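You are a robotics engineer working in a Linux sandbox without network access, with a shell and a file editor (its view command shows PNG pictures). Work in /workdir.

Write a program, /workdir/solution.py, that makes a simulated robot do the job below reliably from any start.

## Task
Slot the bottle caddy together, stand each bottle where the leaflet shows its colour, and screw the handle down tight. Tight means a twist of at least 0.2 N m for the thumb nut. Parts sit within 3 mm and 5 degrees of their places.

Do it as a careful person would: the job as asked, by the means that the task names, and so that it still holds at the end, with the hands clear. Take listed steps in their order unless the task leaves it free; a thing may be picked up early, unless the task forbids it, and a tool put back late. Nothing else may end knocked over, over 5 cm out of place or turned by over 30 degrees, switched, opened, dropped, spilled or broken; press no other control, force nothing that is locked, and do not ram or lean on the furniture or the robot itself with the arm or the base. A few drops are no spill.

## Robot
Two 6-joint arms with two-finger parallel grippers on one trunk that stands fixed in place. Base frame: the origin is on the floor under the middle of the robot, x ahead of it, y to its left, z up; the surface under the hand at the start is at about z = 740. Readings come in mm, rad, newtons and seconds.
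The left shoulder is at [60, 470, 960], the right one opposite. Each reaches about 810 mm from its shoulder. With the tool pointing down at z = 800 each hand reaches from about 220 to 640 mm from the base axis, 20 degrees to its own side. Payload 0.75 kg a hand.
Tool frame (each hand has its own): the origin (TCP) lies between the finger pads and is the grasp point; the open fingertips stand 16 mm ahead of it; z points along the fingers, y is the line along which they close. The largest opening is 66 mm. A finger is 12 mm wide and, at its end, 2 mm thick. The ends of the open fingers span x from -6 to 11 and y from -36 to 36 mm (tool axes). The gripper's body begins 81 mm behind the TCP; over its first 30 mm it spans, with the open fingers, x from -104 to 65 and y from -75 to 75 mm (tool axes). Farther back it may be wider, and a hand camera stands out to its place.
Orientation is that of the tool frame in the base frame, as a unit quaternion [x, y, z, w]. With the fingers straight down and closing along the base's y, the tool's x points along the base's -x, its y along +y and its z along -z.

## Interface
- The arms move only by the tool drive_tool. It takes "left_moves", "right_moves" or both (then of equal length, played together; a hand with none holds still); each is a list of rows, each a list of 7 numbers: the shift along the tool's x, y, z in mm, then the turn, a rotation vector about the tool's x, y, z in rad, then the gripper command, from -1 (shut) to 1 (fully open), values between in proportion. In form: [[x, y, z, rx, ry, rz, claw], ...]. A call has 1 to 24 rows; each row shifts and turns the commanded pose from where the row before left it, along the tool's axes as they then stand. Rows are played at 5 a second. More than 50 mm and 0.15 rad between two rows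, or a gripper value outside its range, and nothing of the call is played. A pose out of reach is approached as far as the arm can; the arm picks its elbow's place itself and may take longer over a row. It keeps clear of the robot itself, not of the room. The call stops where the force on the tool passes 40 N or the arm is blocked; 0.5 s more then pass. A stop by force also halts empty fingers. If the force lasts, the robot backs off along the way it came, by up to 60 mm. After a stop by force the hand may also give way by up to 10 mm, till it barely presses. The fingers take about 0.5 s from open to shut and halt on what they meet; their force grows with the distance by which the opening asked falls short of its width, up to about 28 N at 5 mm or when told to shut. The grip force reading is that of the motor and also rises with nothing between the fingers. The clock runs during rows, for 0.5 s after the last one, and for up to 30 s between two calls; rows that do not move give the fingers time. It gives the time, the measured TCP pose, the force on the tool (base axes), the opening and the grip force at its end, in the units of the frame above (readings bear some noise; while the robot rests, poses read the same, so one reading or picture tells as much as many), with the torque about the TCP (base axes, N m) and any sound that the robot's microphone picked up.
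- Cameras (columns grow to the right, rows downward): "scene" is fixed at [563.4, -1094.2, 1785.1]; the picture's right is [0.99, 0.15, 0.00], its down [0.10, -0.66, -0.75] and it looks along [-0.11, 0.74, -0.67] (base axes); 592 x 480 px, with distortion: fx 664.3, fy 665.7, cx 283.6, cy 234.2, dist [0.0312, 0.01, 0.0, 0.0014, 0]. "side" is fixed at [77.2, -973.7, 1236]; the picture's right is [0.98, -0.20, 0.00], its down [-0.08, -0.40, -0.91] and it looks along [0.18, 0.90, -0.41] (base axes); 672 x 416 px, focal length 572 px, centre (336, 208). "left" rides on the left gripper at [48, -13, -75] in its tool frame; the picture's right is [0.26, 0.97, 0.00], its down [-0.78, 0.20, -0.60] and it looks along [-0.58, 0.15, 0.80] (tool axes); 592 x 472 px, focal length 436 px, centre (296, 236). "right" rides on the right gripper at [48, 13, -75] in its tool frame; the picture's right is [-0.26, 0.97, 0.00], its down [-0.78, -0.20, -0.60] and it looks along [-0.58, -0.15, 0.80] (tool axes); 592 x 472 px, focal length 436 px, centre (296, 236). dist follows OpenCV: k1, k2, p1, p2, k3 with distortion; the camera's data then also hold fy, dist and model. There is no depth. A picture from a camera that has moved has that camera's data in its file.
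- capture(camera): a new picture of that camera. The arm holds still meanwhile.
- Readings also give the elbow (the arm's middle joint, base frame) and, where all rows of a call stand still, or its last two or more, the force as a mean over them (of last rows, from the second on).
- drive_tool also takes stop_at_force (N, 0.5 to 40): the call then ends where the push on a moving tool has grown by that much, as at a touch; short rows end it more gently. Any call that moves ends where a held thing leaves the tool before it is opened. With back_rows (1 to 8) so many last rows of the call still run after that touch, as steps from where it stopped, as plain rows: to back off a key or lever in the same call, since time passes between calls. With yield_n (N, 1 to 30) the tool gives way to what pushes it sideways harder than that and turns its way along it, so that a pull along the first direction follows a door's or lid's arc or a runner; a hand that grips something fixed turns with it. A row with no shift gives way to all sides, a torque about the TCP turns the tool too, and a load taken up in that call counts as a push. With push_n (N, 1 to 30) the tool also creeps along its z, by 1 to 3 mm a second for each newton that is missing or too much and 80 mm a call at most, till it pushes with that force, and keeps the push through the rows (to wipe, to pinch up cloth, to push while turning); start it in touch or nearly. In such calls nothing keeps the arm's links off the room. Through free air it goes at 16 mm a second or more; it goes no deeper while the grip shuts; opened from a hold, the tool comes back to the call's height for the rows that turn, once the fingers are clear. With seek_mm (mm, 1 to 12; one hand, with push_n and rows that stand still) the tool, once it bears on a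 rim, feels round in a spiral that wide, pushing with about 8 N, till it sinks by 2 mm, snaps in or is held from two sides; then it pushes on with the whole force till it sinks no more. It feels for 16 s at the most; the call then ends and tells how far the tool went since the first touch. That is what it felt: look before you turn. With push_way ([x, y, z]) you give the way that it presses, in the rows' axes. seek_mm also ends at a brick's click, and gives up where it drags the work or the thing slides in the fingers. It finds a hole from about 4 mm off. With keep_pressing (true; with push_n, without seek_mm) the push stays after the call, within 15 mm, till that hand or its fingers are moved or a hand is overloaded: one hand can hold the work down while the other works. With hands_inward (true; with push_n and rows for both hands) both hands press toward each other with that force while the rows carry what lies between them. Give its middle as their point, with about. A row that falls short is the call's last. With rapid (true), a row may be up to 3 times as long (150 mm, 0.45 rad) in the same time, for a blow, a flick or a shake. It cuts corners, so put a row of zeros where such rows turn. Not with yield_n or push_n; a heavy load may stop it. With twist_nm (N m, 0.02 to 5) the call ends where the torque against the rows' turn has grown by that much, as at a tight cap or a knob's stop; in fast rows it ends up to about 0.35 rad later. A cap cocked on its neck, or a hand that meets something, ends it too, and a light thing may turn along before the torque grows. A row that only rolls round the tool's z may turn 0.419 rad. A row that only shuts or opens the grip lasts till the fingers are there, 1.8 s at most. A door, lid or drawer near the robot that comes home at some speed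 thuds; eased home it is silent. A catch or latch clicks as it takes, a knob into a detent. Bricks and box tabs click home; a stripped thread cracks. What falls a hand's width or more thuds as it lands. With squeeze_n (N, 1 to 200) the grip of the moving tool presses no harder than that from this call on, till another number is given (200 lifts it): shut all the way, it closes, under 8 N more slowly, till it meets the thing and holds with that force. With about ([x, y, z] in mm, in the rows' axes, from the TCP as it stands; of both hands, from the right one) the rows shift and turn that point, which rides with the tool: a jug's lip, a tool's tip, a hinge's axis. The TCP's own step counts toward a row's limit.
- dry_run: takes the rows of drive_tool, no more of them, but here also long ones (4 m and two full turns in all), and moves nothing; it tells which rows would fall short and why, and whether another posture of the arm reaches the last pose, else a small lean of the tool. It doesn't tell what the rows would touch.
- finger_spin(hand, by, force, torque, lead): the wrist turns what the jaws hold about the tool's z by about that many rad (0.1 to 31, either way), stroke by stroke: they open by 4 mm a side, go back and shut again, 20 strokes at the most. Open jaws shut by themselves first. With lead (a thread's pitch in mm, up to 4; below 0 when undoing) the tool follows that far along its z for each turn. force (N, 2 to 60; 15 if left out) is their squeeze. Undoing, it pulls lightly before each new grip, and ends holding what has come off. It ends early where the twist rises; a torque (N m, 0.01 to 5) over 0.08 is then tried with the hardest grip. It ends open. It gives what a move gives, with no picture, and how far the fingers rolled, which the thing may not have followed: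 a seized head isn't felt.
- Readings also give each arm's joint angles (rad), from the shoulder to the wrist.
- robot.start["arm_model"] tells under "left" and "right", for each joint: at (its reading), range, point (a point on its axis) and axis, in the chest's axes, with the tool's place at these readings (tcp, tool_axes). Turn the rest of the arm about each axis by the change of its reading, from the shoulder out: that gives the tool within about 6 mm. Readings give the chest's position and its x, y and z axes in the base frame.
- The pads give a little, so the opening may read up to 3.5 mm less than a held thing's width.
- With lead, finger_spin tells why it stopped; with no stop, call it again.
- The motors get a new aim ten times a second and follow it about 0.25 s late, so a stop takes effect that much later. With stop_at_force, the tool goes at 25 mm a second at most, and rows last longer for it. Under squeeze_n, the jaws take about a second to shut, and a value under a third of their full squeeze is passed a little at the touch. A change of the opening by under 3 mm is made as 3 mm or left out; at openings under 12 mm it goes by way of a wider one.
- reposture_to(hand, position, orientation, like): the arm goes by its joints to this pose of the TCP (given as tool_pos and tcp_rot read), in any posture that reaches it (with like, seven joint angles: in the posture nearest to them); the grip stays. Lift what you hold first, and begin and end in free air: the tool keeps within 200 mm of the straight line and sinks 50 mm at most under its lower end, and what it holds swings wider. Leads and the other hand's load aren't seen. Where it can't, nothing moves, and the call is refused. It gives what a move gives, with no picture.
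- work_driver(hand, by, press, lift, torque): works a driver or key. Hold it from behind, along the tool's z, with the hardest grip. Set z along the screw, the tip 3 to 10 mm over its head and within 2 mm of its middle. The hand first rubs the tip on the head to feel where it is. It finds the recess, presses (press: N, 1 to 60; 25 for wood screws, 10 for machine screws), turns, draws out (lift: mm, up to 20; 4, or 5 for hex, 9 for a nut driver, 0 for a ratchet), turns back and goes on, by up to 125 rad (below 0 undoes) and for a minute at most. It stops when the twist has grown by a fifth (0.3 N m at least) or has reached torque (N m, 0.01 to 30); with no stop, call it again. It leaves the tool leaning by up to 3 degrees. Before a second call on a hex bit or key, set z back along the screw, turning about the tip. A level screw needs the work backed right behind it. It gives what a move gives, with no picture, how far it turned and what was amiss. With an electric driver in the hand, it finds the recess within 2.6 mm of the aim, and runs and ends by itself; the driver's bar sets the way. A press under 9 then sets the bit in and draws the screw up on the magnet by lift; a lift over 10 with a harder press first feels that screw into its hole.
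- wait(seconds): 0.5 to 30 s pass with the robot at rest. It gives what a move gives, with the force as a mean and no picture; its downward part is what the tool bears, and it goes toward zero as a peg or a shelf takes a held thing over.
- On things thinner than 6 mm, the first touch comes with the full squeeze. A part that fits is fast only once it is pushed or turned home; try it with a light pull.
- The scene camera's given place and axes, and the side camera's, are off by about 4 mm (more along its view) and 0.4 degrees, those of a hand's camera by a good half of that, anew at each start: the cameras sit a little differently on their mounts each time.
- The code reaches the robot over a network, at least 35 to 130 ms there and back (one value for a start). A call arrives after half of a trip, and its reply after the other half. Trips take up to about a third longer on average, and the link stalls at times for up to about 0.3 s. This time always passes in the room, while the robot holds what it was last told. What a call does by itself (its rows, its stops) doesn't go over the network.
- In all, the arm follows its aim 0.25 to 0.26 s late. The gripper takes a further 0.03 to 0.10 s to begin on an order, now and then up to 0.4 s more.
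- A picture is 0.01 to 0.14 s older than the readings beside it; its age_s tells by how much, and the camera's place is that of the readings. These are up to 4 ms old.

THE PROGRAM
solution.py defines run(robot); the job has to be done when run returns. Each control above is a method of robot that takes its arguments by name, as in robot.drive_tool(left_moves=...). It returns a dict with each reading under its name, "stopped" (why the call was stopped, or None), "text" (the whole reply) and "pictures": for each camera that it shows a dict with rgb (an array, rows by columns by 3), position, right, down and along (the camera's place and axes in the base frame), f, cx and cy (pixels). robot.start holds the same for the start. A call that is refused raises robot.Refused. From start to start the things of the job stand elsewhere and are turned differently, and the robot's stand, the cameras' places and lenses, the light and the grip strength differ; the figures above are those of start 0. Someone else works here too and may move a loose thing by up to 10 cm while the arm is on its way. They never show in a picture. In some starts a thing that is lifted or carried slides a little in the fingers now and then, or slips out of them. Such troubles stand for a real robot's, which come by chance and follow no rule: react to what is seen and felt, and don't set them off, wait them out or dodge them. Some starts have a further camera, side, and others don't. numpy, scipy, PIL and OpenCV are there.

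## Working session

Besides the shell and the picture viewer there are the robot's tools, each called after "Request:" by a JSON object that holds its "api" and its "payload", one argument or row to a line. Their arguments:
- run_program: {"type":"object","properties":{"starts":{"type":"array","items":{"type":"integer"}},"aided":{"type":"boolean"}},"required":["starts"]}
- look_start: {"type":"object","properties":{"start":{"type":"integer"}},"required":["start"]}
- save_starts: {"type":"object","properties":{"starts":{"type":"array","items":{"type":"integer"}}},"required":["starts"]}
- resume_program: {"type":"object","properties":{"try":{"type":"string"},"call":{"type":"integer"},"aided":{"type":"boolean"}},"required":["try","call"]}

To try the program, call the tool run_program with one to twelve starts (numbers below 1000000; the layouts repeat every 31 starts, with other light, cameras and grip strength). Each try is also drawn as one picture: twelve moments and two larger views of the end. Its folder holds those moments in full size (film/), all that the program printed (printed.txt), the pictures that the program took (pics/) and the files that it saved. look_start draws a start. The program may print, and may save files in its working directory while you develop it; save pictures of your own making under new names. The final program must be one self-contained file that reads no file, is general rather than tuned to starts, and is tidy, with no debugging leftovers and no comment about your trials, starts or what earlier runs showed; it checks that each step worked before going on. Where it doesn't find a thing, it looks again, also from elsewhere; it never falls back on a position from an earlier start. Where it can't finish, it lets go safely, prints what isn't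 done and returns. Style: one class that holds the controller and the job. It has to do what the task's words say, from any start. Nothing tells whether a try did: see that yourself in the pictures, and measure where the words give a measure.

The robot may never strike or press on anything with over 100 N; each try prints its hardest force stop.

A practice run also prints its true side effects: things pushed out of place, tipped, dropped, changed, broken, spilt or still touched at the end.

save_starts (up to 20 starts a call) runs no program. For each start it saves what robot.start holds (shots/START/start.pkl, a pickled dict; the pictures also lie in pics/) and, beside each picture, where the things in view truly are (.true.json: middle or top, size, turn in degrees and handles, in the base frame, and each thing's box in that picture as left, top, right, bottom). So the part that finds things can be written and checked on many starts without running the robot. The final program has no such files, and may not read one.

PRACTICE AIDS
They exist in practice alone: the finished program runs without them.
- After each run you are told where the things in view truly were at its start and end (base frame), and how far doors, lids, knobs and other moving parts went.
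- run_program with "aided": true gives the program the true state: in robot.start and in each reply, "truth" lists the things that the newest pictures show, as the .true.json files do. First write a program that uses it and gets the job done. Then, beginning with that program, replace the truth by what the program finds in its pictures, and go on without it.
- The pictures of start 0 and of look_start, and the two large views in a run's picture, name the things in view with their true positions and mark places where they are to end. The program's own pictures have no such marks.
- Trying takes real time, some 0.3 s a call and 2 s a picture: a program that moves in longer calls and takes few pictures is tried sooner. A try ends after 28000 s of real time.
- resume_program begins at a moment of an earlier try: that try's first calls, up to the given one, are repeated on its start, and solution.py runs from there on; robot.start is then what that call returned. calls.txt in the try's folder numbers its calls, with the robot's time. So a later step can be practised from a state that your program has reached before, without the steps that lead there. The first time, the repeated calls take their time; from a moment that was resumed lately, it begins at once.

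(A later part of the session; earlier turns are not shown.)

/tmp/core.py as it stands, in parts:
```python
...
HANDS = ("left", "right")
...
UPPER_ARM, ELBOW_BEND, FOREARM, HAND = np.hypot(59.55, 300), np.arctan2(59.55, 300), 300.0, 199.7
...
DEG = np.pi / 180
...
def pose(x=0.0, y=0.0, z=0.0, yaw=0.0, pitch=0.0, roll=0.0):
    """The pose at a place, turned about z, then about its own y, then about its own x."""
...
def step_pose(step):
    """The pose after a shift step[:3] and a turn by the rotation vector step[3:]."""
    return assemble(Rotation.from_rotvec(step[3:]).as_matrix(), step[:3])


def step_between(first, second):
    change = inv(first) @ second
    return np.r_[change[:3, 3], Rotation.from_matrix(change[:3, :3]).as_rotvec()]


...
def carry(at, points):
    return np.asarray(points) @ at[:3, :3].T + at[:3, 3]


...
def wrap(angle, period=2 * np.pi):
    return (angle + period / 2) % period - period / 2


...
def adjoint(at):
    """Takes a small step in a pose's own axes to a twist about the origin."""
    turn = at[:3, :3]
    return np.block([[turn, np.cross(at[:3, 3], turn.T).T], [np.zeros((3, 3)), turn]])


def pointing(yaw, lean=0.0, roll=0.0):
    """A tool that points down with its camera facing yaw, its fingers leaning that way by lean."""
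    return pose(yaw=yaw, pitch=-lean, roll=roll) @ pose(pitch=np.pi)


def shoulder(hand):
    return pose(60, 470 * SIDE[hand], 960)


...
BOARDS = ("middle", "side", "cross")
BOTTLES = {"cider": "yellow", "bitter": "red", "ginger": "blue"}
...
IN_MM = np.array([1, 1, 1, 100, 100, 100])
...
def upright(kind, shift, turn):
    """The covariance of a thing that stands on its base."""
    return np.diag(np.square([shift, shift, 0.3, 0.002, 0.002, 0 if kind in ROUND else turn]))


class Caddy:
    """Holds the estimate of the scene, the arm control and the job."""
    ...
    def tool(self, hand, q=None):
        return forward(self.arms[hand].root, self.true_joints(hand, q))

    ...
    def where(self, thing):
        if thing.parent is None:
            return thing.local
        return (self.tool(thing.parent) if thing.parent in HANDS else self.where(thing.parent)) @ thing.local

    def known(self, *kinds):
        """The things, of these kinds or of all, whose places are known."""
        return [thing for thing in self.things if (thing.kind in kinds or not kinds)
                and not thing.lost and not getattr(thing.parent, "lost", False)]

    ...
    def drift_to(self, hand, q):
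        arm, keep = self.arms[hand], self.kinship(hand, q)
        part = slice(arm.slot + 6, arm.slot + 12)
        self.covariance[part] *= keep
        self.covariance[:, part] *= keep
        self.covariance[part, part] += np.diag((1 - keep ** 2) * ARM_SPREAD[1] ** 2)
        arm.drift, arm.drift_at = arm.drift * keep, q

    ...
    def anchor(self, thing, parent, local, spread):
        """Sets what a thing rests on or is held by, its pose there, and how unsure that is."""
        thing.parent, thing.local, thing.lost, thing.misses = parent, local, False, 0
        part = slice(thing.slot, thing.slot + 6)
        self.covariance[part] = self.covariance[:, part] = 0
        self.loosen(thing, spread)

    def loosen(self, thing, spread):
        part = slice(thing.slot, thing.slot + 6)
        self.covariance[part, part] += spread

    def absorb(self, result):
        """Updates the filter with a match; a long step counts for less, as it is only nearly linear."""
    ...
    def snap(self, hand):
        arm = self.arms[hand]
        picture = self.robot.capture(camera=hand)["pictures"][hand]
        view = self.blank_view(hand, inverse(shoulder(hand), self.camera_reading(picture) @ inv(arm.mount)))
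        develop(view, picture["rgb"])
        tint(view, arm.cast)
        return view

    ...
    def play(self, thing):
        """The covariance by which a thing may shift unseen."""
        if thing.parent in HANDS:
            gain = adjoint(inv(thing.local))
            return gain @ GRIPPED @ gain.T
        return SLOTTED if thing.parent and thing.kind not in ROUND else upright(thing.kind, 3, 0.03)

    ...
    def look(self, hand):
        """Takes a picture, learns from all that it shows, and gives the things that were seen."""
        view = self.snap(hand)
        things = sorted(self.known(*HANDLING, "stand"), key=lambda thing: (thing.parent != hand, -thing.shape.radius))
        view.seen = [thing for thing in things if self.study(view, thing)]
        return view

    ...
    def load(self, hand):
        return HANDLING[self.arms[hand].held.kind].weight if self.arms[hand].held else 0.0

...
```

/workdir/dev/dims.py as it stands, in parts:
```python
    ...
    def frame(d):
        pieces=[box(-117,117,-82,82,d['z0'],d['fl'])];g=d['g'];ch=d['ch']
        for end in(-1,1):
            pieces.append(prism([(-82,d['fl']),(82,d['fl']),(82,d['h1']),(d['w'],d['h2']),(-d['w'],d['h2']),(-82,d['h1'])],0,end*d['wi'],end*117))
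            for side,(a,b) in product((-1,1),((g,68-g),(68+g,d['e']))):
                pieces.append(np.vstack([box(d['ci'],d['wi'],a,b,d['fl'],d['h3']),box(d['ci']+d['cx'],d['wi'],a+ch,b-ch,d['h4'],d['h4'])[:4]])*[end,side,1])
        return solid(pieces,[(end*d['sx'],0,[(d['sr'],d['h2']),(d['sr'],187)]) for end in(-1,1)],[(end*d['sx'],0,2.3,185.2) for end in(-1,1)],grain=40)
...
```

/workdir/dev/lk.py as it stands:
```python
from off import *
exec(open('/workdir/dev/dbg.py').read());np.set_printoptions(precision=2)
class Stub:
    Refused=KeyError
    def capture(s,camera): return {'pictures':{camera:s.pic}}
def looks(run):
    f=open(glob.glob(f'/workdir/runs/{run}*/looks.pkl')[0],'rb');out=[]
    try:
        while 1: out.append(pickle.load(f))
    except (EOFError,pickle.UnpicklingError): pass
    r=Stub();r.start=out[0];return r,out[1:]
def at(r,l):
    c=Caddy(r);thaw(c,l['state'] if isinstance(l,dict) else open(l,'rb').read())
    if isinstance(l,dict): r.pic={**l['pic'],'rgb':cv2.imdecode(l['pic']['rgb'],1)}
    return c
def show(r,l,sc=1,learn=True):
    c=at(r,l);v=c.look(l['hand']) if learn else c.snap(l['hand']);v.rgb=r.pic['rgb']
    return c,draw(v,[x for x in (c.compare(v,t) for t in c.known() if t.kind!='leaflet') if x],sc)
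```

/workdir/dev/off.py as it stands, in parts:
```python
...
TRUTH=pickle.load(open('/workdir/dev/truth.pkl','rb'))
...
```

View /workdir/runs/020_start2/film.png

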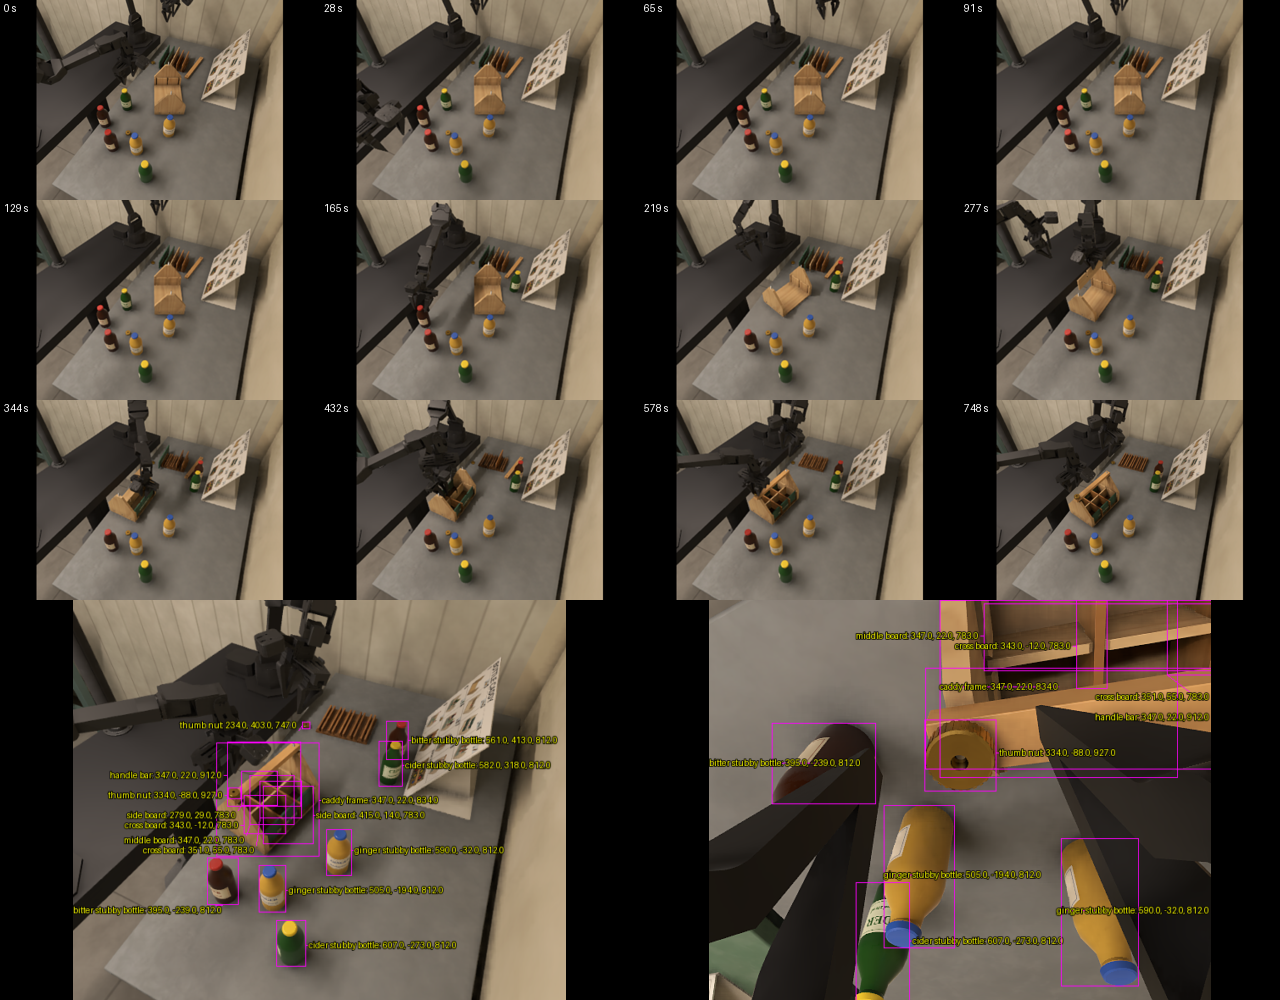

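```bash
cd /workdir/dev; cat t7.py; echo; cat t8.py; echo; cat t4.py; cat /workdir/runs/020_start2/calls.txt | tail -12
```

```text
from lk import *
run=sys.argv[1];r,L=looks(run)
for a,b in eval(sys.argv[2]):
    c=at(r,L[a]);h=L[a]['hand'];t=c.arms[h].held;seat=None;out=[]
    for i in range(a,b):
        o=at(r,L[i]);c.reading=o.reading
        if not o.arms[h].held:
            if c.arms[h].held: k=[x for x in o.things if x.slot==t.slot][0];c.arms[h].held=None;c.anchor(t,c.frame,k.local,upright(t.kind,2,0))
        elif L[i]['hand']!=h: c.loosen(t,.3*c.play(t))
        v=c.look(L[i]['hand']);x=inv(c.where(c.frame))@c.where(t)
        out.append(f"{i}{L[i]['hand'][0]}{'' if t in v.seen else '!'} {x[:3,3].round(1)} {(x[:2,2]*141).round(1)}")
    print(' | '.join(out))

from lk import *
r,L=looks('018_start2')
print([t for t in L[120]['truth'] if 'cider' in t['name'] or 'frame' in t['name']])
for i in range(118,148,2):
    T=L[i]['truth'];F=[t for t in T if 'frame' in t['name']][0];B=min([t for t in T if 'cider' in t['name']],key=lambda t:norm(np.subtract(t['centre'],F['centre'])[:2]))
    c=at(r,L[i]);Fp=pose(*F['centre'][:2],740,heading(c.where(c.frame)));print(i,carry(inv(Fp),B['centre'])-[0,0,72.5],{k:v for k,v in B.items() if k in('size','tilt','up','axes')})

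from fake import *
def travel(s,h,target):
    try: Caddy.travel(s,h,target)
    except RuntimeError:
        a=s.arms[h];st=s.true_joints(h,a.goal);g=inverse(a.root,target)
        obs=[(shape_of("table"), np.eye(4),0), *s.obstacles(),*((shape, at, 18) for shape, at in s.parts(OTHER[h]))]
        for q in [st,g]+s.waypoints(h,st,g): T=forward(a.root,q);print(q,T[:3,3].round(),round(outreach(a.root,T)),round(s.room(h,q,obs,30)),a.held and round(tilt(T@a.held.local)/DEG))
        raise
Fake.travel=travel
for s in eval(sys.argv[1]): one(s)
321 577.8 s drive_tool
322 578.0 s capture
323 578.8 s capture
324 642.6 s finger_spin
325 704.4 s finger_spin
326 741.0 s finger_spin
327 743.2 s finger_spin
328 744.0 s reposture_to
329 745.5 s drive_tool
330 747.5 s drive_tool
331 747.7 s capture
332 748.3 s capture
```

```bash
cd /workdir/dev; cat > t10.py <<'EOF'
"""replays held-bottle looks with variants; compares estimate before release with the one after"""
from lk import *
run=sys.argv[1];r,L=looks(run)
f=open(glob.glob(f'/workdir/runs/{run}*/moves.pkl')[0],'rb');M=[]
try:
    while 1: M.append(pickle.load(f))
except EOFError: pass
S=[at(r,l) for l in L]
held=[next((a.held for a in s.arms.values() if a.held),None) for s in S]
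segs=[]
for i in range(1,len(L)):
    if held[i] and not held[i-1] and held[i].kind in BOTTLES:
        j=i
        while j<len(L) and held[j]: j+=1
        if j-i>5 and j+2<=len(L): segs.append((i,j))
def go(loose,rot,thr,gain,actual):
    def compare(s,v,t,extra=0.,shape=None):
        x=Caddy.compare(s,v,t,extra,shape)
        if x and t.parent==v.hand and rot:
            g=adjoint(pose(z=141));x.noise=x.noise+g@np.diag([0,0,0,rot,rot,0])**2@g.T
        if x and np.any(extra) and t.parent in HANDS: x.merit-=gain
        return x
    res=[]
    for a,b in segs:
        c=at(r,L[a-1]);c.look(L[a-1]['hand']);h=held[a].parent;t=[x for x in c.things if x.slot==held[a].slot][0]
        m=[m for m in M if L[a-1]['call']<m['call']<L[a]['call'] and isinstance(m['push'],str)][0]
        grip=inv(held[a].local);slip=step_between(grip,inv(c.where(t))@c.tool(h,m['q']))*[1,0,1,1,1,1]*actual
        c.anchor(t,h,inv(grip@step_pose(slip)),0);g=adjoint(inv(t.local));c.loosen(t,g@np.diag(np.square(thr))@g.T);c.arms[h].held=t
        c.compare=lambda *A,**K:compare(c,*A,**K);P=[]
        for i in range(a,b+2):
            o=at(r,L[i]);c.reading=o.reading
            if i==b-2: pred=(inv(c.where(c.frame))@c.where(t))[:2,3]
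            if i==b:
                pre=P[-1];k=[x for x in o.things if x.slot==t.slot][0];c.arms[h].held=None;c.anchor(t,c.frame,k.local,upright(t.kind,2,0))
            elif i<b and (L[i]['hand']!=h or i==a): c.loosen(t,loose*c.play(t))
            c.look(L[i]['hand']);P.append((inv(c.where(c.frame))@c.where(t))[:2,3])
        res.append(np.r_[pred-P[-1],pre-P[-1]])
        if V: print(a,slip*IN_MM,P[-1],res[-1])
    res=np.array(res);print(loose,rot,thr,gain,actual,'rms pred',np.sqrt((res[:,:2]**2).sum(1).mean()).round(2),'pre',np.sqrt((res[:,2:]**2).sum(1).mean()).round(2),flush=True)
V=len(sys.argv)>3
for a in eval(sys.argv[2]): go(*a)
EOF
G='[2,.25,2,.008,.04,.008]'; H='[1,.25,1,.008,.008,.008]'
(python t10.py 018_start2 "[(.3,0,$G,0,0),(.02,.03,$H,.1,1)]" v > /tmp/a.txt 2>&1 & python t10.py 018_start2 "[(.3,.03,$G,.1,1),(.02,.1,$H,.1,1),(.002,.03,$H,.2,1)]" > /tmp/b.txt 2>&1; wait; cat /tmp/a.txt /tmp/b.txt)
```

```text
117 [ 0.  0.  0. -0.  0.  0.] [  0.49 -30.27] [-2.43 -1.43  2.9   4.65]
135 [ 0.  0. -0. -0. -0.  0.] [  1.06 -30.89] [0.07 2.17 2.67 4.17]
149 [ 0. -0.  0.  0.  0. -0.] [  0.19 -30.85] [-3.88 -2.88 -1.31  0.54]
167 [ 0. -0.  0.  0.  0. -0.] [  1.06 -30.39] [-2.26 -1.83 -0.92  0.1 ]
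185 [-0.  0.  0. -0. -0. -0.] [ -1.19 -30.26] [-2.32 -0.2  -1.51  0.97]
199 [ 0.  0.  0. -0.  0. -0.] [  1.73 -30.83] [-2.65 -0.44  1.72  3.34]
217 [ 0. -0.  0.  0.  0. -0.] [  0.6 -36.1] [-3.5  -3.73 -1.63 -1.11]
229 [0. 0. 0. 0. 0. 0.] [ -0.89 -34.43] [-1.93 -2.7  -0.77  0.11]
247 [ 0. -0.  0. -0.  0. -0.] [-0.52 31.  ] [2.73 0.6  0.57 0.62]
263 [-0. -0.  0.  0. -0. -0.] [-1.99 36.3 ] [-0.63 -0.08 -0.64  1.64]
0.3 0 [2, 0.25, 2, 0.008, 0.04, 0.008] 0 0 rms pred 3.2 pre 2.88
117 [ 0.55  0.    2.41 -0.01  0.77  0.23] [  0.05 -30.23] [-0.45 -2.49  0.06 -1.83]
135 [ 0.62  0.   -0.3  -0.25 -0.09  0.26] [  0.95 -30.85] [-1.73 -1.64 -0.37 -0.97]
149 [ 0.36 -0.    0.65  0.13  0.54 -0.14] [  0.16 -30.83] [-2.04 -2.63 -0.92 -1.28]
167 [ 1.31 -0.    0.68  0.08  0.19 -0.63] [  1.05 -30.35] [-0.93 -3.12  0.28 -2.05]
185 [-0.7   0.    2.37 -0.44 -0.32 -0.13] [ -1.14 -30.32] [-0.5  -2.41  0.01 -1.32]
199 [ 1.51  0.    1.39 -0.38  0.2  -0.29] [  1.7  -30.79] [-0.18 -3.07  0.69 -1.88]
217 [ 1.39 -0.    1.66  0.05  0.02 -0.23] [  0.57 -36.08] [-2.45 -4.24 -1.27 -2.83]
229 [1.75 0.   0.9  0.01 0.1  0.18] [ -0.91 -34.42] [-0.71 -3.71  0.1  -2.27]
247 [ 0.   -0.    0.89 -0.54  0.09 -0.07] [-0.56 30.99] [ 4.16 -3.    3.31 -2.81]
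263 [-0.44 -0.    1.38  0.32 -0.09 -0.25] [-1.99 36.3 ] [0.34 0.68 0.29 1.27]
0.02 0.03 [1, 0.25, 1, 0.008, 0.008, 0.008] 0.1 1 rms pred 3.38 pre 2.29
0.3 0.03 [2, 0.25, 2, 0.008, 0.04, 0.008] 0.1 1 rms pred 3.66 pre 1.62
0.02 0.1 [1, 0.25, 1, 0.008, 0.008, 0.008] 0.1 1 rms pred 3.42 pre 2.25
0.002 0.03 [1, 0.25, 1, 0.008, 0.008, 0.008] 0.2 1 rms pred 4.37 pre 3.67
```

```bash
cd /workdir/dev; cat > t11.py <<'EOF'
exec(open('t10.py').read().split('def go')[0])
for a,b in segs[:10:int(sys.argv[2])]:
    c=at(r,L[a]);h=held[a].parent;t=c.arms[h].held;g0=t.local
    print('seg',a,'tool x in frame',(inv(c.where(c.frame))@at(r,L[b-1]).tool(h))[:3,0], 'z',(inv(c.where(c.frame))@at(r,L[b-1]).tool(h))[:3,2])
    def compare(s,v,t,extra=0.,shape=None):
        x=Caddy.compare(s,v,t,extra,shape)
        if x and t.parent==v.hand:
            g=adjoint(pose(z=141));x.noise=x.noise+g@np.diag([0,0,0,.1,.1,0])**2@g.T
        if x and np.any(extra) and t.parent in HANDS: x.merit-=.1
        return x
    c.compare=lambda *A,**K:compare(c,*A,**K)
    for i in range(a,b+2):
        o=at(r,L[i]);c.reading=o.reading
        if i==b: k=[x for x in o.things if x.slot==t.slot][0];c.arms[h].held=None;c.anchor(t,c.frame,k.local,upright(t.kind,2,0))
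        elif i<b and (L[i]['hand']!=h or i==a): c.loosen(t,.3*c.play(t))
        c.look(L[i]['hand']);x=inv(c.where(c.frame))@c.where(t)
        if L[i]['hand']==h and i>a: print('  ',i,'bottom',x[:3,3].round(1),'cap',carry(x,[0,0,141])[:2].round(1),'inhand',(step_between(inv(g0),inv(t.local))*IN_MM).round(1) if i<b else '','F',c.reading[h+'_contact_force'])
EOF
python t11.py 018_start2 2
```

```text
seg 117 tool x in frame [ 0.68  0.69 -0.26] z [-0.2  -0.17 -0.97]
   119 bottom [ -3.7 -39.2 169.2] cap [ -1.9 -35. ] inhand [ 1.5 -0.1  1.3  0.4  0.6 -0.1] F [1.0, -2.6, -4.8]
   121 bottom [ -0.5 -35.3  79.7] cap [ -1.9 -33.6] inhand [ 1.7 -0.   0.9  0.6 -0.4 -0.2] F [0.5, -0.6, -1.9]
   123 bottom [  0.6 -35.   80.9] cap [ -0.9 -35.2] inhand [ 1.7 -0.1  0.8  0.7 -0.7 -0.2] F [-3.2, 3.3, -4.3]
   125 bottom [  2.5 -30.3  80.8] cap [  0.4 -32.6] inhand [ 1.7 -0.1  0.8  0.7 -0.5 -0.2] F [-1.9, 1.4, -5.9]
   127 bottom [  0.9 -32.1  86. ] cap [  2.1 -32.8] inhand [ 1.8 -0.1  0.8  0.8 -0.5 -0.2] F [2.4, -4.1, -4.0]
   129 bottom [  0.7 -32.7  62.1] cap [  0.8 -33.5] inhand [ 1.8 -0.1  0.7  1.2 -0.1 -0.3] F [0.5, 0.5, -1.6]
   131 bottom [  2.1 -30.7  12.1] cap [  0.9 -33.3] inhand [ 2.  -0.1  1.2  1.1 -2.3 -0.3] F [-0.8, 0.6, 2.3]
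   133 bottom [  0.4 -30.   11.7] cap [  0.3 -30.1] inhand  F [-0.7, -0.5, -1.8]
seg 149 tool x in frame [ 0.68  0.69 -0.26] z [-0.2  -0.16 -0.97]
   151 bottom [  3.7 -34.  170.2] cap [  0.5 -31.6] inhand [ 0.   0.   1.5  1.5  1.1 -0.4] F [0.0, -1.1, -6.3]
   153 bottom [  4.6 -35.8  76.5] cap [ -0.  -34.3] inhand [ 0.3  0.   0.5  1.9  0.3 -0.5] F [1.1, -0.5, -2.8]
   155 bottom [  2.2 -34.2  81.6] cap [  0.1 -33.1] inhand [ 0.2  0.   0.6  2.1  0.3 -0.6] F [3.0, -4.6, -3.5]
   157 bottom [  1.4 -31.   83.8] cap [ -0.3 -31.5] inhand [ 0.2  0.   0.6  2.3  0.2 -0.6] F [1.1, -1.2, -7.0]
   159 bottom [ -0.3 -33.5  85.9] cap [  0.3 -33. ] inhand [-0.2  0.   2.2  1.9  0.3 -0.5] F [3.5, -4.3, -4.8]
   161 bottom [  0.4 -33.9  61.6] cap [  0.4 -34.6] inhand [ 0.1  0.   0.8  1.7  0.5 -0.4] F [0.2, 0.2, -2.3]
   163 bottom [ -0.2 -31.3  11.6] cap [ -1.6 -35.4] inhand [ 0.6  0.1  0.4  1.  -2.6 -0.3] F [-0.1, 0.2, 7.5]
   165 bottom [  0.1 -30.8  11.6] cap [  0.2 -30.8] inhand  F [-0.4, 0.2, -2.4]
seg 185 tool x in frame [ 0.68  0.69 -0.26] z [-0.19 -0.17 -0.97]
   187 bottom [ -3.3 -29.5 169. ] cap [ -1.7 -30.3] inhand [-0.8 -0.2  2.8 -0.1 -0.4 -0. ] F [2.1, -3.5, -3.0]
   189 bottom [  2.6 -27.5  79.9] cap [  1.5 -31.7] inhand [-0.8 -0.2  2.2  0.4 -0.3 -0.2] F [-0.2, -0.5, -3.4]
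   191 bottom [  0.5 -33.3  84.4] cap [  1.3 -34.5] inhand [-0.8 -0.2  2.5  0.4 -0.3 -0.1] F [3.6, -4.0, -3.7]
   193 bottom [  1.4 -33.4  59.8] cap [  1.6 -33.9] inhand [-0.9 -0.3  2.5  0.7  0.3 -0.2] F [1.0, -0.1, -3.0]
   195 bottom [ -0.7 -31.   11.3] cap [ -0.9 -33.4] inhand [-0.8 -0.2  2.4  0.4 -1.4 -0.1] F [-2.2, 1.8, 5.8]
   197 bottom [ -1.2 -30.3  11.7] cap [ -1.3 -30.3] inhand  F [-0.4, -0.1, -1.4]
seg 217 tool x in frame [ 0.68  0.68 -0.28] z [-0.2  -0.2  -0.96]
   219 bottom [ -2.3 -37.9 168.1] cap [ -0.  -32.8] inhand [ 1.1 -0.   2.   1.6  1.1 -0.4] F [1.6, -0.6, -4.7]
   221 bottom [  3.  -35.2  78.6] cap [ -0.4 -35. ] inhand [ 1.3 -0.   1.4  1.8 -0.  -0.5] F [-0.1, 0.5, -2.3]
   223 bottom [  1.7 -35.3  62.3] cap [ -0.2 -34.5] inhand [ 1.2 -0.   1.5  1.7  0.3 -0.5] F [-0.9, -0.6, -2.4]
   225 bottom [  0.7 -38.   10.8] cap [ -1.  -36.8] inhand [ 1.7 -0.   1.3  1.4 -3.  -0.4] F [-0.5, 1.3, 8.1]
   227 bottom [  0.6 -36.   11.7] cap [  0.6 -36.1] inhand  F [0.0, -0.1, -2.4]
seg 247 tool x in frame [-0.43  0.75 -0.49] z [ 0.25 -0.43 -0.87]
   249 bottom [  1.2  31.7 161.8] cap [ 0.2 35.7] inhand [-0.3 -0.   0.4  0.  -0.6 -0. ] F [-2.0, -3.6, -5.6]
   251 bottom [ 0.3 31.5 79.6] cap [-0.6 34.5] inhand [-0.2  0.1 -0.2  0.3 -1.2 -0.1] F [0.1, 0.1, -3.1]
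   253 bottom [ 1.3 33.2 60.2] cap [ 0.9 33.7] inhand [-0.3  0.1 -0.1  0.6 -2.  -0.2] F [0.1, 0.0, -3.6]
   255 bottom [ 6.  30.2 11.8] cap [ 3.3 32.7] inhand [ 0.2  0.2 -0.2  0.5 -3.5 -0.2] F [0.1, 1.4, 3.2]
   257 bottom [-0.1 35.2 63.3] cap [ 0.7 32.7] inhand [ 0.   0.2 -0.4  0.2 -5.7 -0.1] F [0.6, 1.7, -5.3]
   259 bottom [ 1.7 30.4 11.7] cap [ 0.1 31.6] inhand [ 0.5  0.1 -0.3  0.3 -6.7 -0.1] F [-0.6, 0.9, 5.7]
   261 bottom [-0.5 31.  12.6] cap [-0.4 31.7] inhand  F [0.2, 1.3, -1.4]
```

```bash
cd /workdir/dev; cat > t12.py <<'EOF'
exec(open('t10.py').read().split('def go')[0])
for a,b in segs[:10:int(sys.argv[2])]:
    c=at(r,L[a-1]);h=held[a].parent;print('seg',a)
    base=at(r,L[b+2]) if b+2<len(L) else c
    for i in range(a+1,b+2):
        if L[i]['hand']!=h: continue
        o=at(r,L[i]);v=o.snap(h);A=o.arms[h];B=base.arms[h]
        A.offset,A.eye,A.root,A.drift=B.offset,B.eye,B.root,np.zeros(6);o.frame.local=base.frame.local;o.covariance[:]=base.covariance*.01
        T0=o.tool(h,v.q);o.drift_to(h,v.q);p=slice(A.slot,A.slot+6);o.covariance[p,p]+=np.eye(6)*.01**2
        fits=[]
        for _ in range(2):
          for t in [o.frame]+[t for t in o.known(*BOARDS)]:
            x=o.compare(v,t)
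            if x and x.fit>.5: o.absorb(x);fits.append(x.count)
        T=o.tool(h,v.q);print('  ',i,'z',round(T[2,3]),'dq',((A.offset-base.arms[h].offset*0-at(r,L[b+2]).arms[h].offset)*1000).round(0),'tool',(step_between(T0,T)*IN_MM).round(1),'goal err',(step_between(o.tool(h,A.goal),T)*IN_MM).round(1),'F',o.reading[h+'_contact_force'],sum(fits)//2)
EOF
python t12.py 018_start2 2
```

```text
seg 117
   119 z 1048 dq [-3.  4. -3.  1.  0.  3.] tool [-0.2 -1.6  1.  -0.   0.1  0.6] goal err [-3.4 -0.2 -2.1  0.1 -0.3 -0.1] F [1.0, -2.6, -4.8] 77
   121 z 960 dq [-3.  1. -1. -0.  1. -4.] tool [ 0.2 -1.4  0.2  0.1  0.1 -0.1] goal err [-0.  -1.1  3.4 -0.1  0.7 -0.1] F [0.5, -0.6, -1.9] 67
   123 z 962 dq [-2. -1.  0.  1.  1. -0.] tool [ 0.3 -0.7 -0.6 -0.1  0.   0.2] goal err [-0.8  0.1  1.9 -0.5 -0.1 -0. ] F [-3.2, 3.3, -4.3] 60
   125 z 963 dq [-1. -2.  1. -0.  1. -0.] tool [ 0.5 -0.5 -0.6  0.   0.   0.1] goal err [ 0.6 -0.5  2.7 -0.7  0.5 -0.1] F [-1.9, 1.4, -5.9] 58
   127 z 967 dq [-2. -0. -0. -0.  1. -0.] tool [ 0.3 -0.8 -0.2  0.1  0.1  0.1] goal err [ 0.7  1.1 -3.4  0.1 -0.6 -0.1] F [2.4, -4.1, -4.0] 61
   129 z 943 dq [-2. -1.  1.  1. -1. -0.] tool [ 0.4 -0.7 -0.1  0.  -0.   0.2] goal err [ 0.   0.4  1.3 -0.   0.4 -0.4] F [0.5, 0.5, -1.6] 73
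   131 z 892 dq [ 1. -3.  4. -5. -1. -2.] tool [ 0.9 -0.1 -0.4  0.3  0.2 -0.6] goal err [-1.3  0.4 -2.7 -0.  -0.6 -0. ] F [-0.8, 0.6, 2.3] 131
   133 z 927 dq [ 2. -2.  3. -6. -1. -0.] tool [ 0.8  0.   0.   0.4  0.2 -0.5] goal err [ 1.  -0.4 -1.1  0.2 -0.4 -0.4] F [-0.7, -0.5, -1.8] 169
seg 149
   151 z 1049 dq [-3.  6. -5.  2.  0.  1.] tool [-0.8 -1.3  1.2 -0.2  0.   0.4] goal err [ 0.3 -1.2 -3.2  0.1 -0.1  0.4] F [0.0, -1.1, -6.3] 100
   153 z 958 dq [-2.  1.  0.  2. -1. -5.] tool [ 0.2 -0.9  0.6 -0.1 -0.  -0.2] goal err [ 1.2  0.2  5.1 -0.   0.6  0.2] F [1.1, -0.5, -2.8] 78
   155 z 963 dq [-2.  1. -1.  0.  1. -3.] tool [ 0.2 -0.7  0.2  0.   0.1 -0.1] goal err [ 0.9 -0.4  0.1 -0.4 -0.2  0.3] F [3.0, -4.6, -3.5] 77
   157 z 966 dq [-1. -1.  0.  0.  1. -1.] tool [ 0.2 -0.5 -0.4  0.  -0.   0.1] goal err [ 0.5 -1.3 -0.5 -0.3 -0.3  0.3] F [1.1, -1.2, -7.0] 55
   159 z 966 dq [-2.  0. -0. -0.  2. -1.] tool [ 0.5 -0.8 -0.1  0.   0.1  0.1] goal err [-1.   0.1 -1.8 -0.3 -0.6 -0.2] F [3.5, -4.3, -4.8] 68
   161 z 942 dq [-0.  2. -1. -1. -2.  1.] tool [-0.3 -0.4  0.7  0.1 -0.1  0.1] goal err [ 0.1  1.6  1.6 -0.2  0.3  0. ] F [0.2, 0.2, -2.3] 78
   163 z 893 dq [-2. -1. -1.  2.  5. -7.] tool [ 0.5 -0.7 -0.8 -0.1  0.2 -0.4] goal err [-2.9  0.5 -2.6  0.3 -0.9 -0.1] F [-0.1, 0.2, 7.5] 129
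   165 z 927 dq [-1.  0.  0. -2.  0. -3.] tool [ 0.4 -0.7  0.2  0.2  0.1 -0.3] goal err [-1.   1.  -0.6 -0.4 -0.1 -0.4] F [-0.4, 0.2, -2.4] 144
seg 185
   187 z 1046 dq [-2.  6. -3. -0. -2.  1.] tool [-0.7 -1.1  2.3  0.   0.1  0.3] goal err [-0.1 -3.  -2.  -0.1 -0.3  0.3] F [2.1, -3.5, -3.0] 82
   189 z 960 dq [-1. -1.  0. -1.  1. -2.] tool [ 0.3 -0.4 -0.5  0.1  0.  -0.1] goal err [2.8 0.3 3.5 0.1 0.6 0. ] F [-0.2, -0.5, -3.4] 56
   191 z 965 dq [-1. -1.  1. -0.  1. -1.] tool [ 0.5 -0.5 -0.5  0.   0.1 -0. ] goal err [-0.2  1.7 -1.2 -0.   0.1  0.3] F [3.6, -4.0, -3.7] 76
   193 z 939 dq [-3.  3. -1.  3. -3. -4.] tool [-0.1 -1.1  1.3 -0.1 -0.1 -0. ] goal err [ 1.6  1.5  3.  -0.3  0.2 -0.2] F [1.0, -0.1, -3.0] 71
   195 z 890 dq [-3.  2.  1.  4. -4. -4.] tool [ 0.1 -0.9  0.9 -0.1 -0.2  0. ] goal err [-1.1 -0.3 -2.8 -0.1 -0.6 -0.2] F [-2.2, 1.8, 5.8] 185
   197 z 923 dq [-1.  4. -2. -1. -2. -2.] tool [-0.2 -0.7  1.5  0.1  0.1 -0.2] goal err [-1.7  0.9 -0.6 -0.5 -0.5 -0.4] F [-0.4, -0.1, -1.4] 120
seg 217
   219 z 1046 dq [-2.  6. -4.  1. -1.  1.] tool [-0.7 -1.3  1.8 -0.   0.1  0.4] goal err [-0.6 -0.9 -1.6 -0.1 -0.4 -0.2] F [1.6, -0.6, -4.7] 83
   221 z 959 dq [-3.  1. -0.  2.  0. -5.] tool [ 0.2 -0.9  0.2 -0.1  0.  -0.2] goal err [ 0.3  0.6  3.5 -0.5  0.6 -0.3] F [-0.1, 0.5, -2.3] 81
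   223 z 942 dq [-1. -0.  1.  0. -1. -3.] tool [ 0.2 -0.7  0.1  0.  -0.  -0.1] goal err [-0.8  1.1  0.5 -0.6  0.5  0.1] F [-0.9, -0.6, -2.4] 71
   225 z 891 dq [-3.  2. -3.  3.  5. -6.] tool [ 0.2 -0.9  0.  -0.2  0.2 -0.2] goal err [-3.5  1.4 -2.8 -0.6 -0.9  0.1] F [-0.5, 1.3, 8.1] 163
   227 z 928 dq [-1.  2. -3. -1.  2. -3.] tool [-0.  -0.7  0.1  0.1  0.2 -0.3] goal err [-1.2  1.2 -2.1 -0.6 -0.3  0.2] F [0.0, -0.1, -2.4] 92
seg 247
   249 z 1044 dq [-1.  2. -0. -0. -0.  3.] tool [-0.1 -0.3  0.9  0.1  0.1  0.4] goal err [ 2.3  1.2  3.9  0.1  0.9 -0.5] F [-2.0, -3.6, -5.6] 93
   251 z 962 dq [-1.  5. -7.  0.  6.  2.] tool [-0.3 -0.1  1.   0.3  0.3  0.3] goal err [ 1.5  0.   2.8  0.2  0.3 -1. ] F [0.1, 0.1, -3.1] 297
   253 z 943 dq [-2.  2. -2.  1.  3. -0.] tool [-0.1 -0.6  0.8  0.2  0.3  0.1] goal err [1.6 1.1 1.  0.  0.2 0.3] F [0.1, 0.0, -3.6] 291
   255 z 895 dq [ 3. -2.  5. -7.  1.  8.] tool [ 1.2 -0.2 -0.3  0.4 -0.1 -0. ] goal err [-4.6  2.4 -1.8 -0.7 -0.9  0.2] F [0.1, 1.4, 3.2] 278
   257 z 946 dq [-1.  2. -1.  1.  2.  1.] tool [ 0.3 -0.3  0.8  0.2  0.2  0.1] goal err [-1.8 -0.6 -2.2 -0.3 -1.   0.2] F [0.6, 1.7, -5.3] 275
   259 z 894 dq [ 3. -1.  4. -7.  2.  7.] tool [ 1.3 -0.1 -0.2  0.5 -0.1 -0.1] goal err [-4.8 -0.5 -0.9  0.2 -0.6  0.1] F [-0.6, 0.9, 5.7] 304
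   261 z 934 dq [-1.  1. -1.  2.  2. -0.] tool [ 0.2 -0.7  0.6  0.2  0.3  0.2] goal err [-5.5  1.2 -3.1 -0.2 -0.6 -0. ] F [0.2, 1.3, -1.4] 276
```

```bash
cd /workdir/dev; cat > t13.py <<'EOF'
exec(open('t10.py').read().split('def go')[0])
for a,b in segs:
    h=held[a].parent;out=[]
    for i in range(b-5,b+2):
        if L[i]['hand']!=h: continue
        T=L[i]['truth'];F=[t for t in T if 'frame' in t['name']][0];B=min([t for t in T if 'cider' in t['name']],key=lambda t:norm(np.subtract(t['centre'],F['centre'])[:2]))
        c=S[i+1];t=[x for x in c.things if x.slot==held[a].slot][0]
        if i==b-1: c=at(r,L[i]);c.look(h);t=c.arms[h].held
        out.append(f"T{np.array(B['centre']).astype(int)} cap{carry(c.where(t),[0,0,141])[:2].round(1)}")
    print(a,F['centre'][:2],' '.join(out))
EOF
python t13.py 018_start2
```

```text
117 [321.0, 45.0] T[353  47 900] cap[353.8  47.5] T[353  46 876] cap[353.7  47.4] T[353  46 825] cap[352.2  48.5] T[352  46 824] cap[349.7  47.2]
135 [321.0, 45.0] T[353  45 894] cap[353.4  47.8] T[353  47 877] cap[353.5  47.4] T[353  47 825] cap[351.5  49. ] T[352  47 824] cap[350.2  47.9]
149 [321.0, 45.0] T[354  45 899] cap[354.4  47.7] T[355  46 875] cap[355.   45.8] T[355  45 825] cap[354.1  46.1] T[352  46 824] cap[350.4  47.1]
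167 [321.0, 45.0] T[353  46 899] cap[354.3  47.5] T[355  46 875] cap[354.9  46. ] T[354  46 825] cap[352.8  47.3] T[352  47 824] cap[349.8  47.8]
185 [321.0, 45.0] T[354  47 898] cap[353.3  48.7] T[354  47 874] cap[353.   46.5] T[353  45 825] cap[352.   46.7] T[352  45 824] cap[349.9  45.7]
199 [321.0, 45.0] T[353  45 899] cap[354.5  47.4] T[355  46 875] cap[355.   47.2] T[354  48 825] cap[353.2  48.3] T[352  48 825] cap[349.9  48.6]
217 [321.0, 45.0] T[355  47 892] cap[354.2  46.8] T[356  47 876] cap[355.8  46.2] T[358  46 825] cap[356.   45.9] T[358  47 824] cap[355.7  47.6]
229 [321.0, 45.0] T[355  46 894] cap[353.2  46.6] T[354  47 875] cap[354.4  46.3] T[356  45 825] cap[354.   46.4] T[356  45 824] cap[354.2  46. ]
247 [321.0, 45.0] T[290  47 825] cap[286.   43.9] T[289  44 876] cap[288.9  45.6] T[290  44 825] cap[288.3  44.2] T[290  43 824] cap[288.2  43.6]Traceback (most recent call last):
  File "/workdir/dev/t13.py", line 7, in <module>
    c=S[i+1];t=[x for x in c.things if x.slot==held[a].slot][0]
      ~^^^^^
IndexError: list index out of range
```

```bash
cd /workdir/dev; cat > /tmp/h.py <<'EOF'
from off import *
for st in range(31):
    T=[t for t in TRUTH[st] if t['centre'][1]>-600];H=[t for t in T if 'handle' in t['name']][0];S=[t for t in T if 'stand' in t['name']][0];F=[t for t in T if 'frame' in t['name']][0]
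    P=pose(*H['centre'][:2],740,H['yaw']*DEG);root=shoulder('left');d=(P-root)[:2,3]
    def best(yaws,rolls,leans,shifts):
        return min(norm((P@pose(s,0,7.5,y*DEG)@pointing(0,l*DEG,r*DEG)@[0,0,-HAND-11,1])[:3]-root[:3,3]) for y in yaws for r in rolls for l in leans for s in shifts)
    Ls=range(-40,41,10)
    print(st,F['centre'][:2],F['yaw']%180,'stand',S['centre'][:2],'handle',H['centre'][:2],'reach',round(norm(d)),'angle',round(wrap(np.arctan2(d[1],d[0])-H['yaw']*DEG-np.pi/2,np.pi)/DEG),'plain',round(best([0],[0],Ls,(-50,0,50))),'roll12',round(best([0],[-12,12],Ls,(-50,0,50))),'yaw20',round(best([-20,20],[0],Ls,(-50,0,50))),'both',round(best([-20,20],[-12,12],Ls,(-50,0,50))),'y30',round(best([-30,30],[0],(-50,50),(-50,0,50))))
EOF
PYTHONPATH=. python /tmp/h.py
```

```text
Traceback (most recent call last):
  File "/tmp/h.py", line 1, in <module>
    from off import *
  File "/workdir/dev/off.py", line 7, in <module>
    exec(compile(src,'/tmp/core.py','exec'),globals())
    ~~~~^^^^^^^^^^^^^^^^^^^^^^^^^^^^^^^^^^^^^^^^^^^^^^
  File "/tmp/core.py", line 10, in <module>
    import cv2
ModuleNotFoundError: No module named 'cv2'
```

```bash
cd /workdir/dev; cat > py <<'EOF'
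#!/bin/bash
cd /workdir/dev; PYTHONPATH=/workdir/dev:$PYTHONPATH python "$@"
EOF
chmod +x py; ./py /tmp/h.py
```

```text
0 [486.0, 37.0] 161.0 stand [426.0, 326.0] handle [570.0, 298.0] reach 538 angle -5 plain 537 roll12 493 yaw20 494 both 454 y30 465
1 [442.0, 146.0] 90.0 stand [368.0, 407.0] handle [562.0, 393.0] reach 508 angle -15 plain 491 roll12 448 yaw20 448 both 409 y30 418
2 [479.0, 170.0] 121.0 stand [361.0, 483.0] handle [503.0, 506.0] reach 444 angle 7 plain 441 roll12 398 yaw20 399 both 359 y30 371
3 [485.0, 244.0] 103.0 stand [320.0, 480.0] handle [468.0, 580.0] reach 423 angle -13 plain 412 roll12 368 yaw20 370 both 330 y30 340
4 [441.0, 127.0] 79.0 stand [301.0, 374.0] handle [460.0, 425.0] reach 403 angle -19 plain 380 roll12 337 yaw20 337 both 299 y30 309
5 [489.0, -119.0] 76.0 stand [460.0, 195.0] handle [649.0, 214.0] reach 642 angle -24 plain 592 roll12 550 yaw20 548 both 512 y30 515
6 [510.0, -20.0] 44.0 stand [406.0, 254.0] handle [588.0, 277.0] reach 562 angle -28 plain 505 roll12 463 yaw20 461 both 426 y30 429
7 [458.0, -24.0] 94.0 stand [355.0, 294.0] handle [544.0, 263.0] reach 526 angle -28 plain 471 roll12 429 yaw20 427 both 392 y30 395Traceback (most recent call last):
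  File "/tmp/h.py", line 3, in <module>
    T=[t for t in TRUTH[st] if t['centre'][1]>-600];H=[t for t in T if 'handle' in t['name']][0];S=[t for t in T if 'stand' in t['name']][0];F=[t for t in T if 'frame' in t['name']][0]
                                                                                                   ~~~~~~~~~~~~~~~~~~~~~~~~~~~~~~~~~~~~~~^^^
IndexError: list index out of range
```

```bash
cd /workdir/dev; sed -i "s/S=\[t for t in T if 'stand' in t\['name'\]\]\[0\]/S=[t for t in T if 'middle' in t['name']][0]/; s/    print(st,F/    if norm(d)>560: print(st,F/" /tmp/h.py; ./py /tmp/h.py
```

```text
5 [489.0, -119.0] 76.0 stand [460.0, 195.0] handle [649.0, 214.0] reach 642 angle -24 plain 592 roll12 550 yaw20 548 both 512 y30 515
6 [510.0, -20.0] 44.0 stand [406.0, 254.0] handle [588.0, 277.0] reach 562 angle -28 plain 505 roll12 463 yaw20 461 both 426 y30 429
9 [508.0, -108.0] 4.0 stand [480.0, 176.0] handle [683.0, 285.0] reach 650 angle -17 plain 624 roll12 581 yaw20 579 both 540 y30 548
10 [544.0, -16.0] 14.0 stand [488.0, 282.0] handle [715.0, 300.0] reach 677 angle -13 plain 661 roll12 618 yaw20 617 both 577 y30 585
13 [471.0, -13.0] 80.0 stand [474.0, 314.0] handle [663.0, 255.0] reach 640 angle -7 plain 636 roll12 592 yaw20 592 both 552 y30 561
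15 [601.0, 55.0] 106.0 stand [503.0, 380.0] handle [671.0, 330.0] reach 627 angle -15 plain 607 roll12 563 yaw20 562 both 522 y30 531
18 [522.0, -112.0] 42.0 stand [495.0, 236.0] handle [623.0, 170.0] reach 638 angle -18 plain 609 roll12 566 yaw20 563 both 524 y30 532
19 [443.0, 38.0] 88.0 stand [416.0, 303.0] handle [597.0, 251.0] reach 580 angle -16 plain 558 roll12 514 yaw20 513 both 474 y30 483
20 [431.0, -19.0] 155.0 stand [386.0, 300.0] handle [626.0, 276.0] reach 598 angle -52 plain 469 roll12 438 yaw20 439 both 424 y30 410
26 [488.0, 69.0] 164.0 stand [526.0, 300.0] handle [684.0, 281.0] reach 652 angle -17 plain 626 roll12 582 yaw20 580 both 541 y30 549
27 [540.0, 119.0] 165.0 stand [453.0, 381.0] handle [688.0, 429.0] reach 629 angle -11 plain 619 roll12 575 yaw20 574 both 535 y30 544
28 [535.0, 34.0] 171.0 stand [487.0, 328.0] handle [668.0, 364.0] reach 617 angle -8 plain 611 roll12 568 yaw20 567 both 528 y30 536
```

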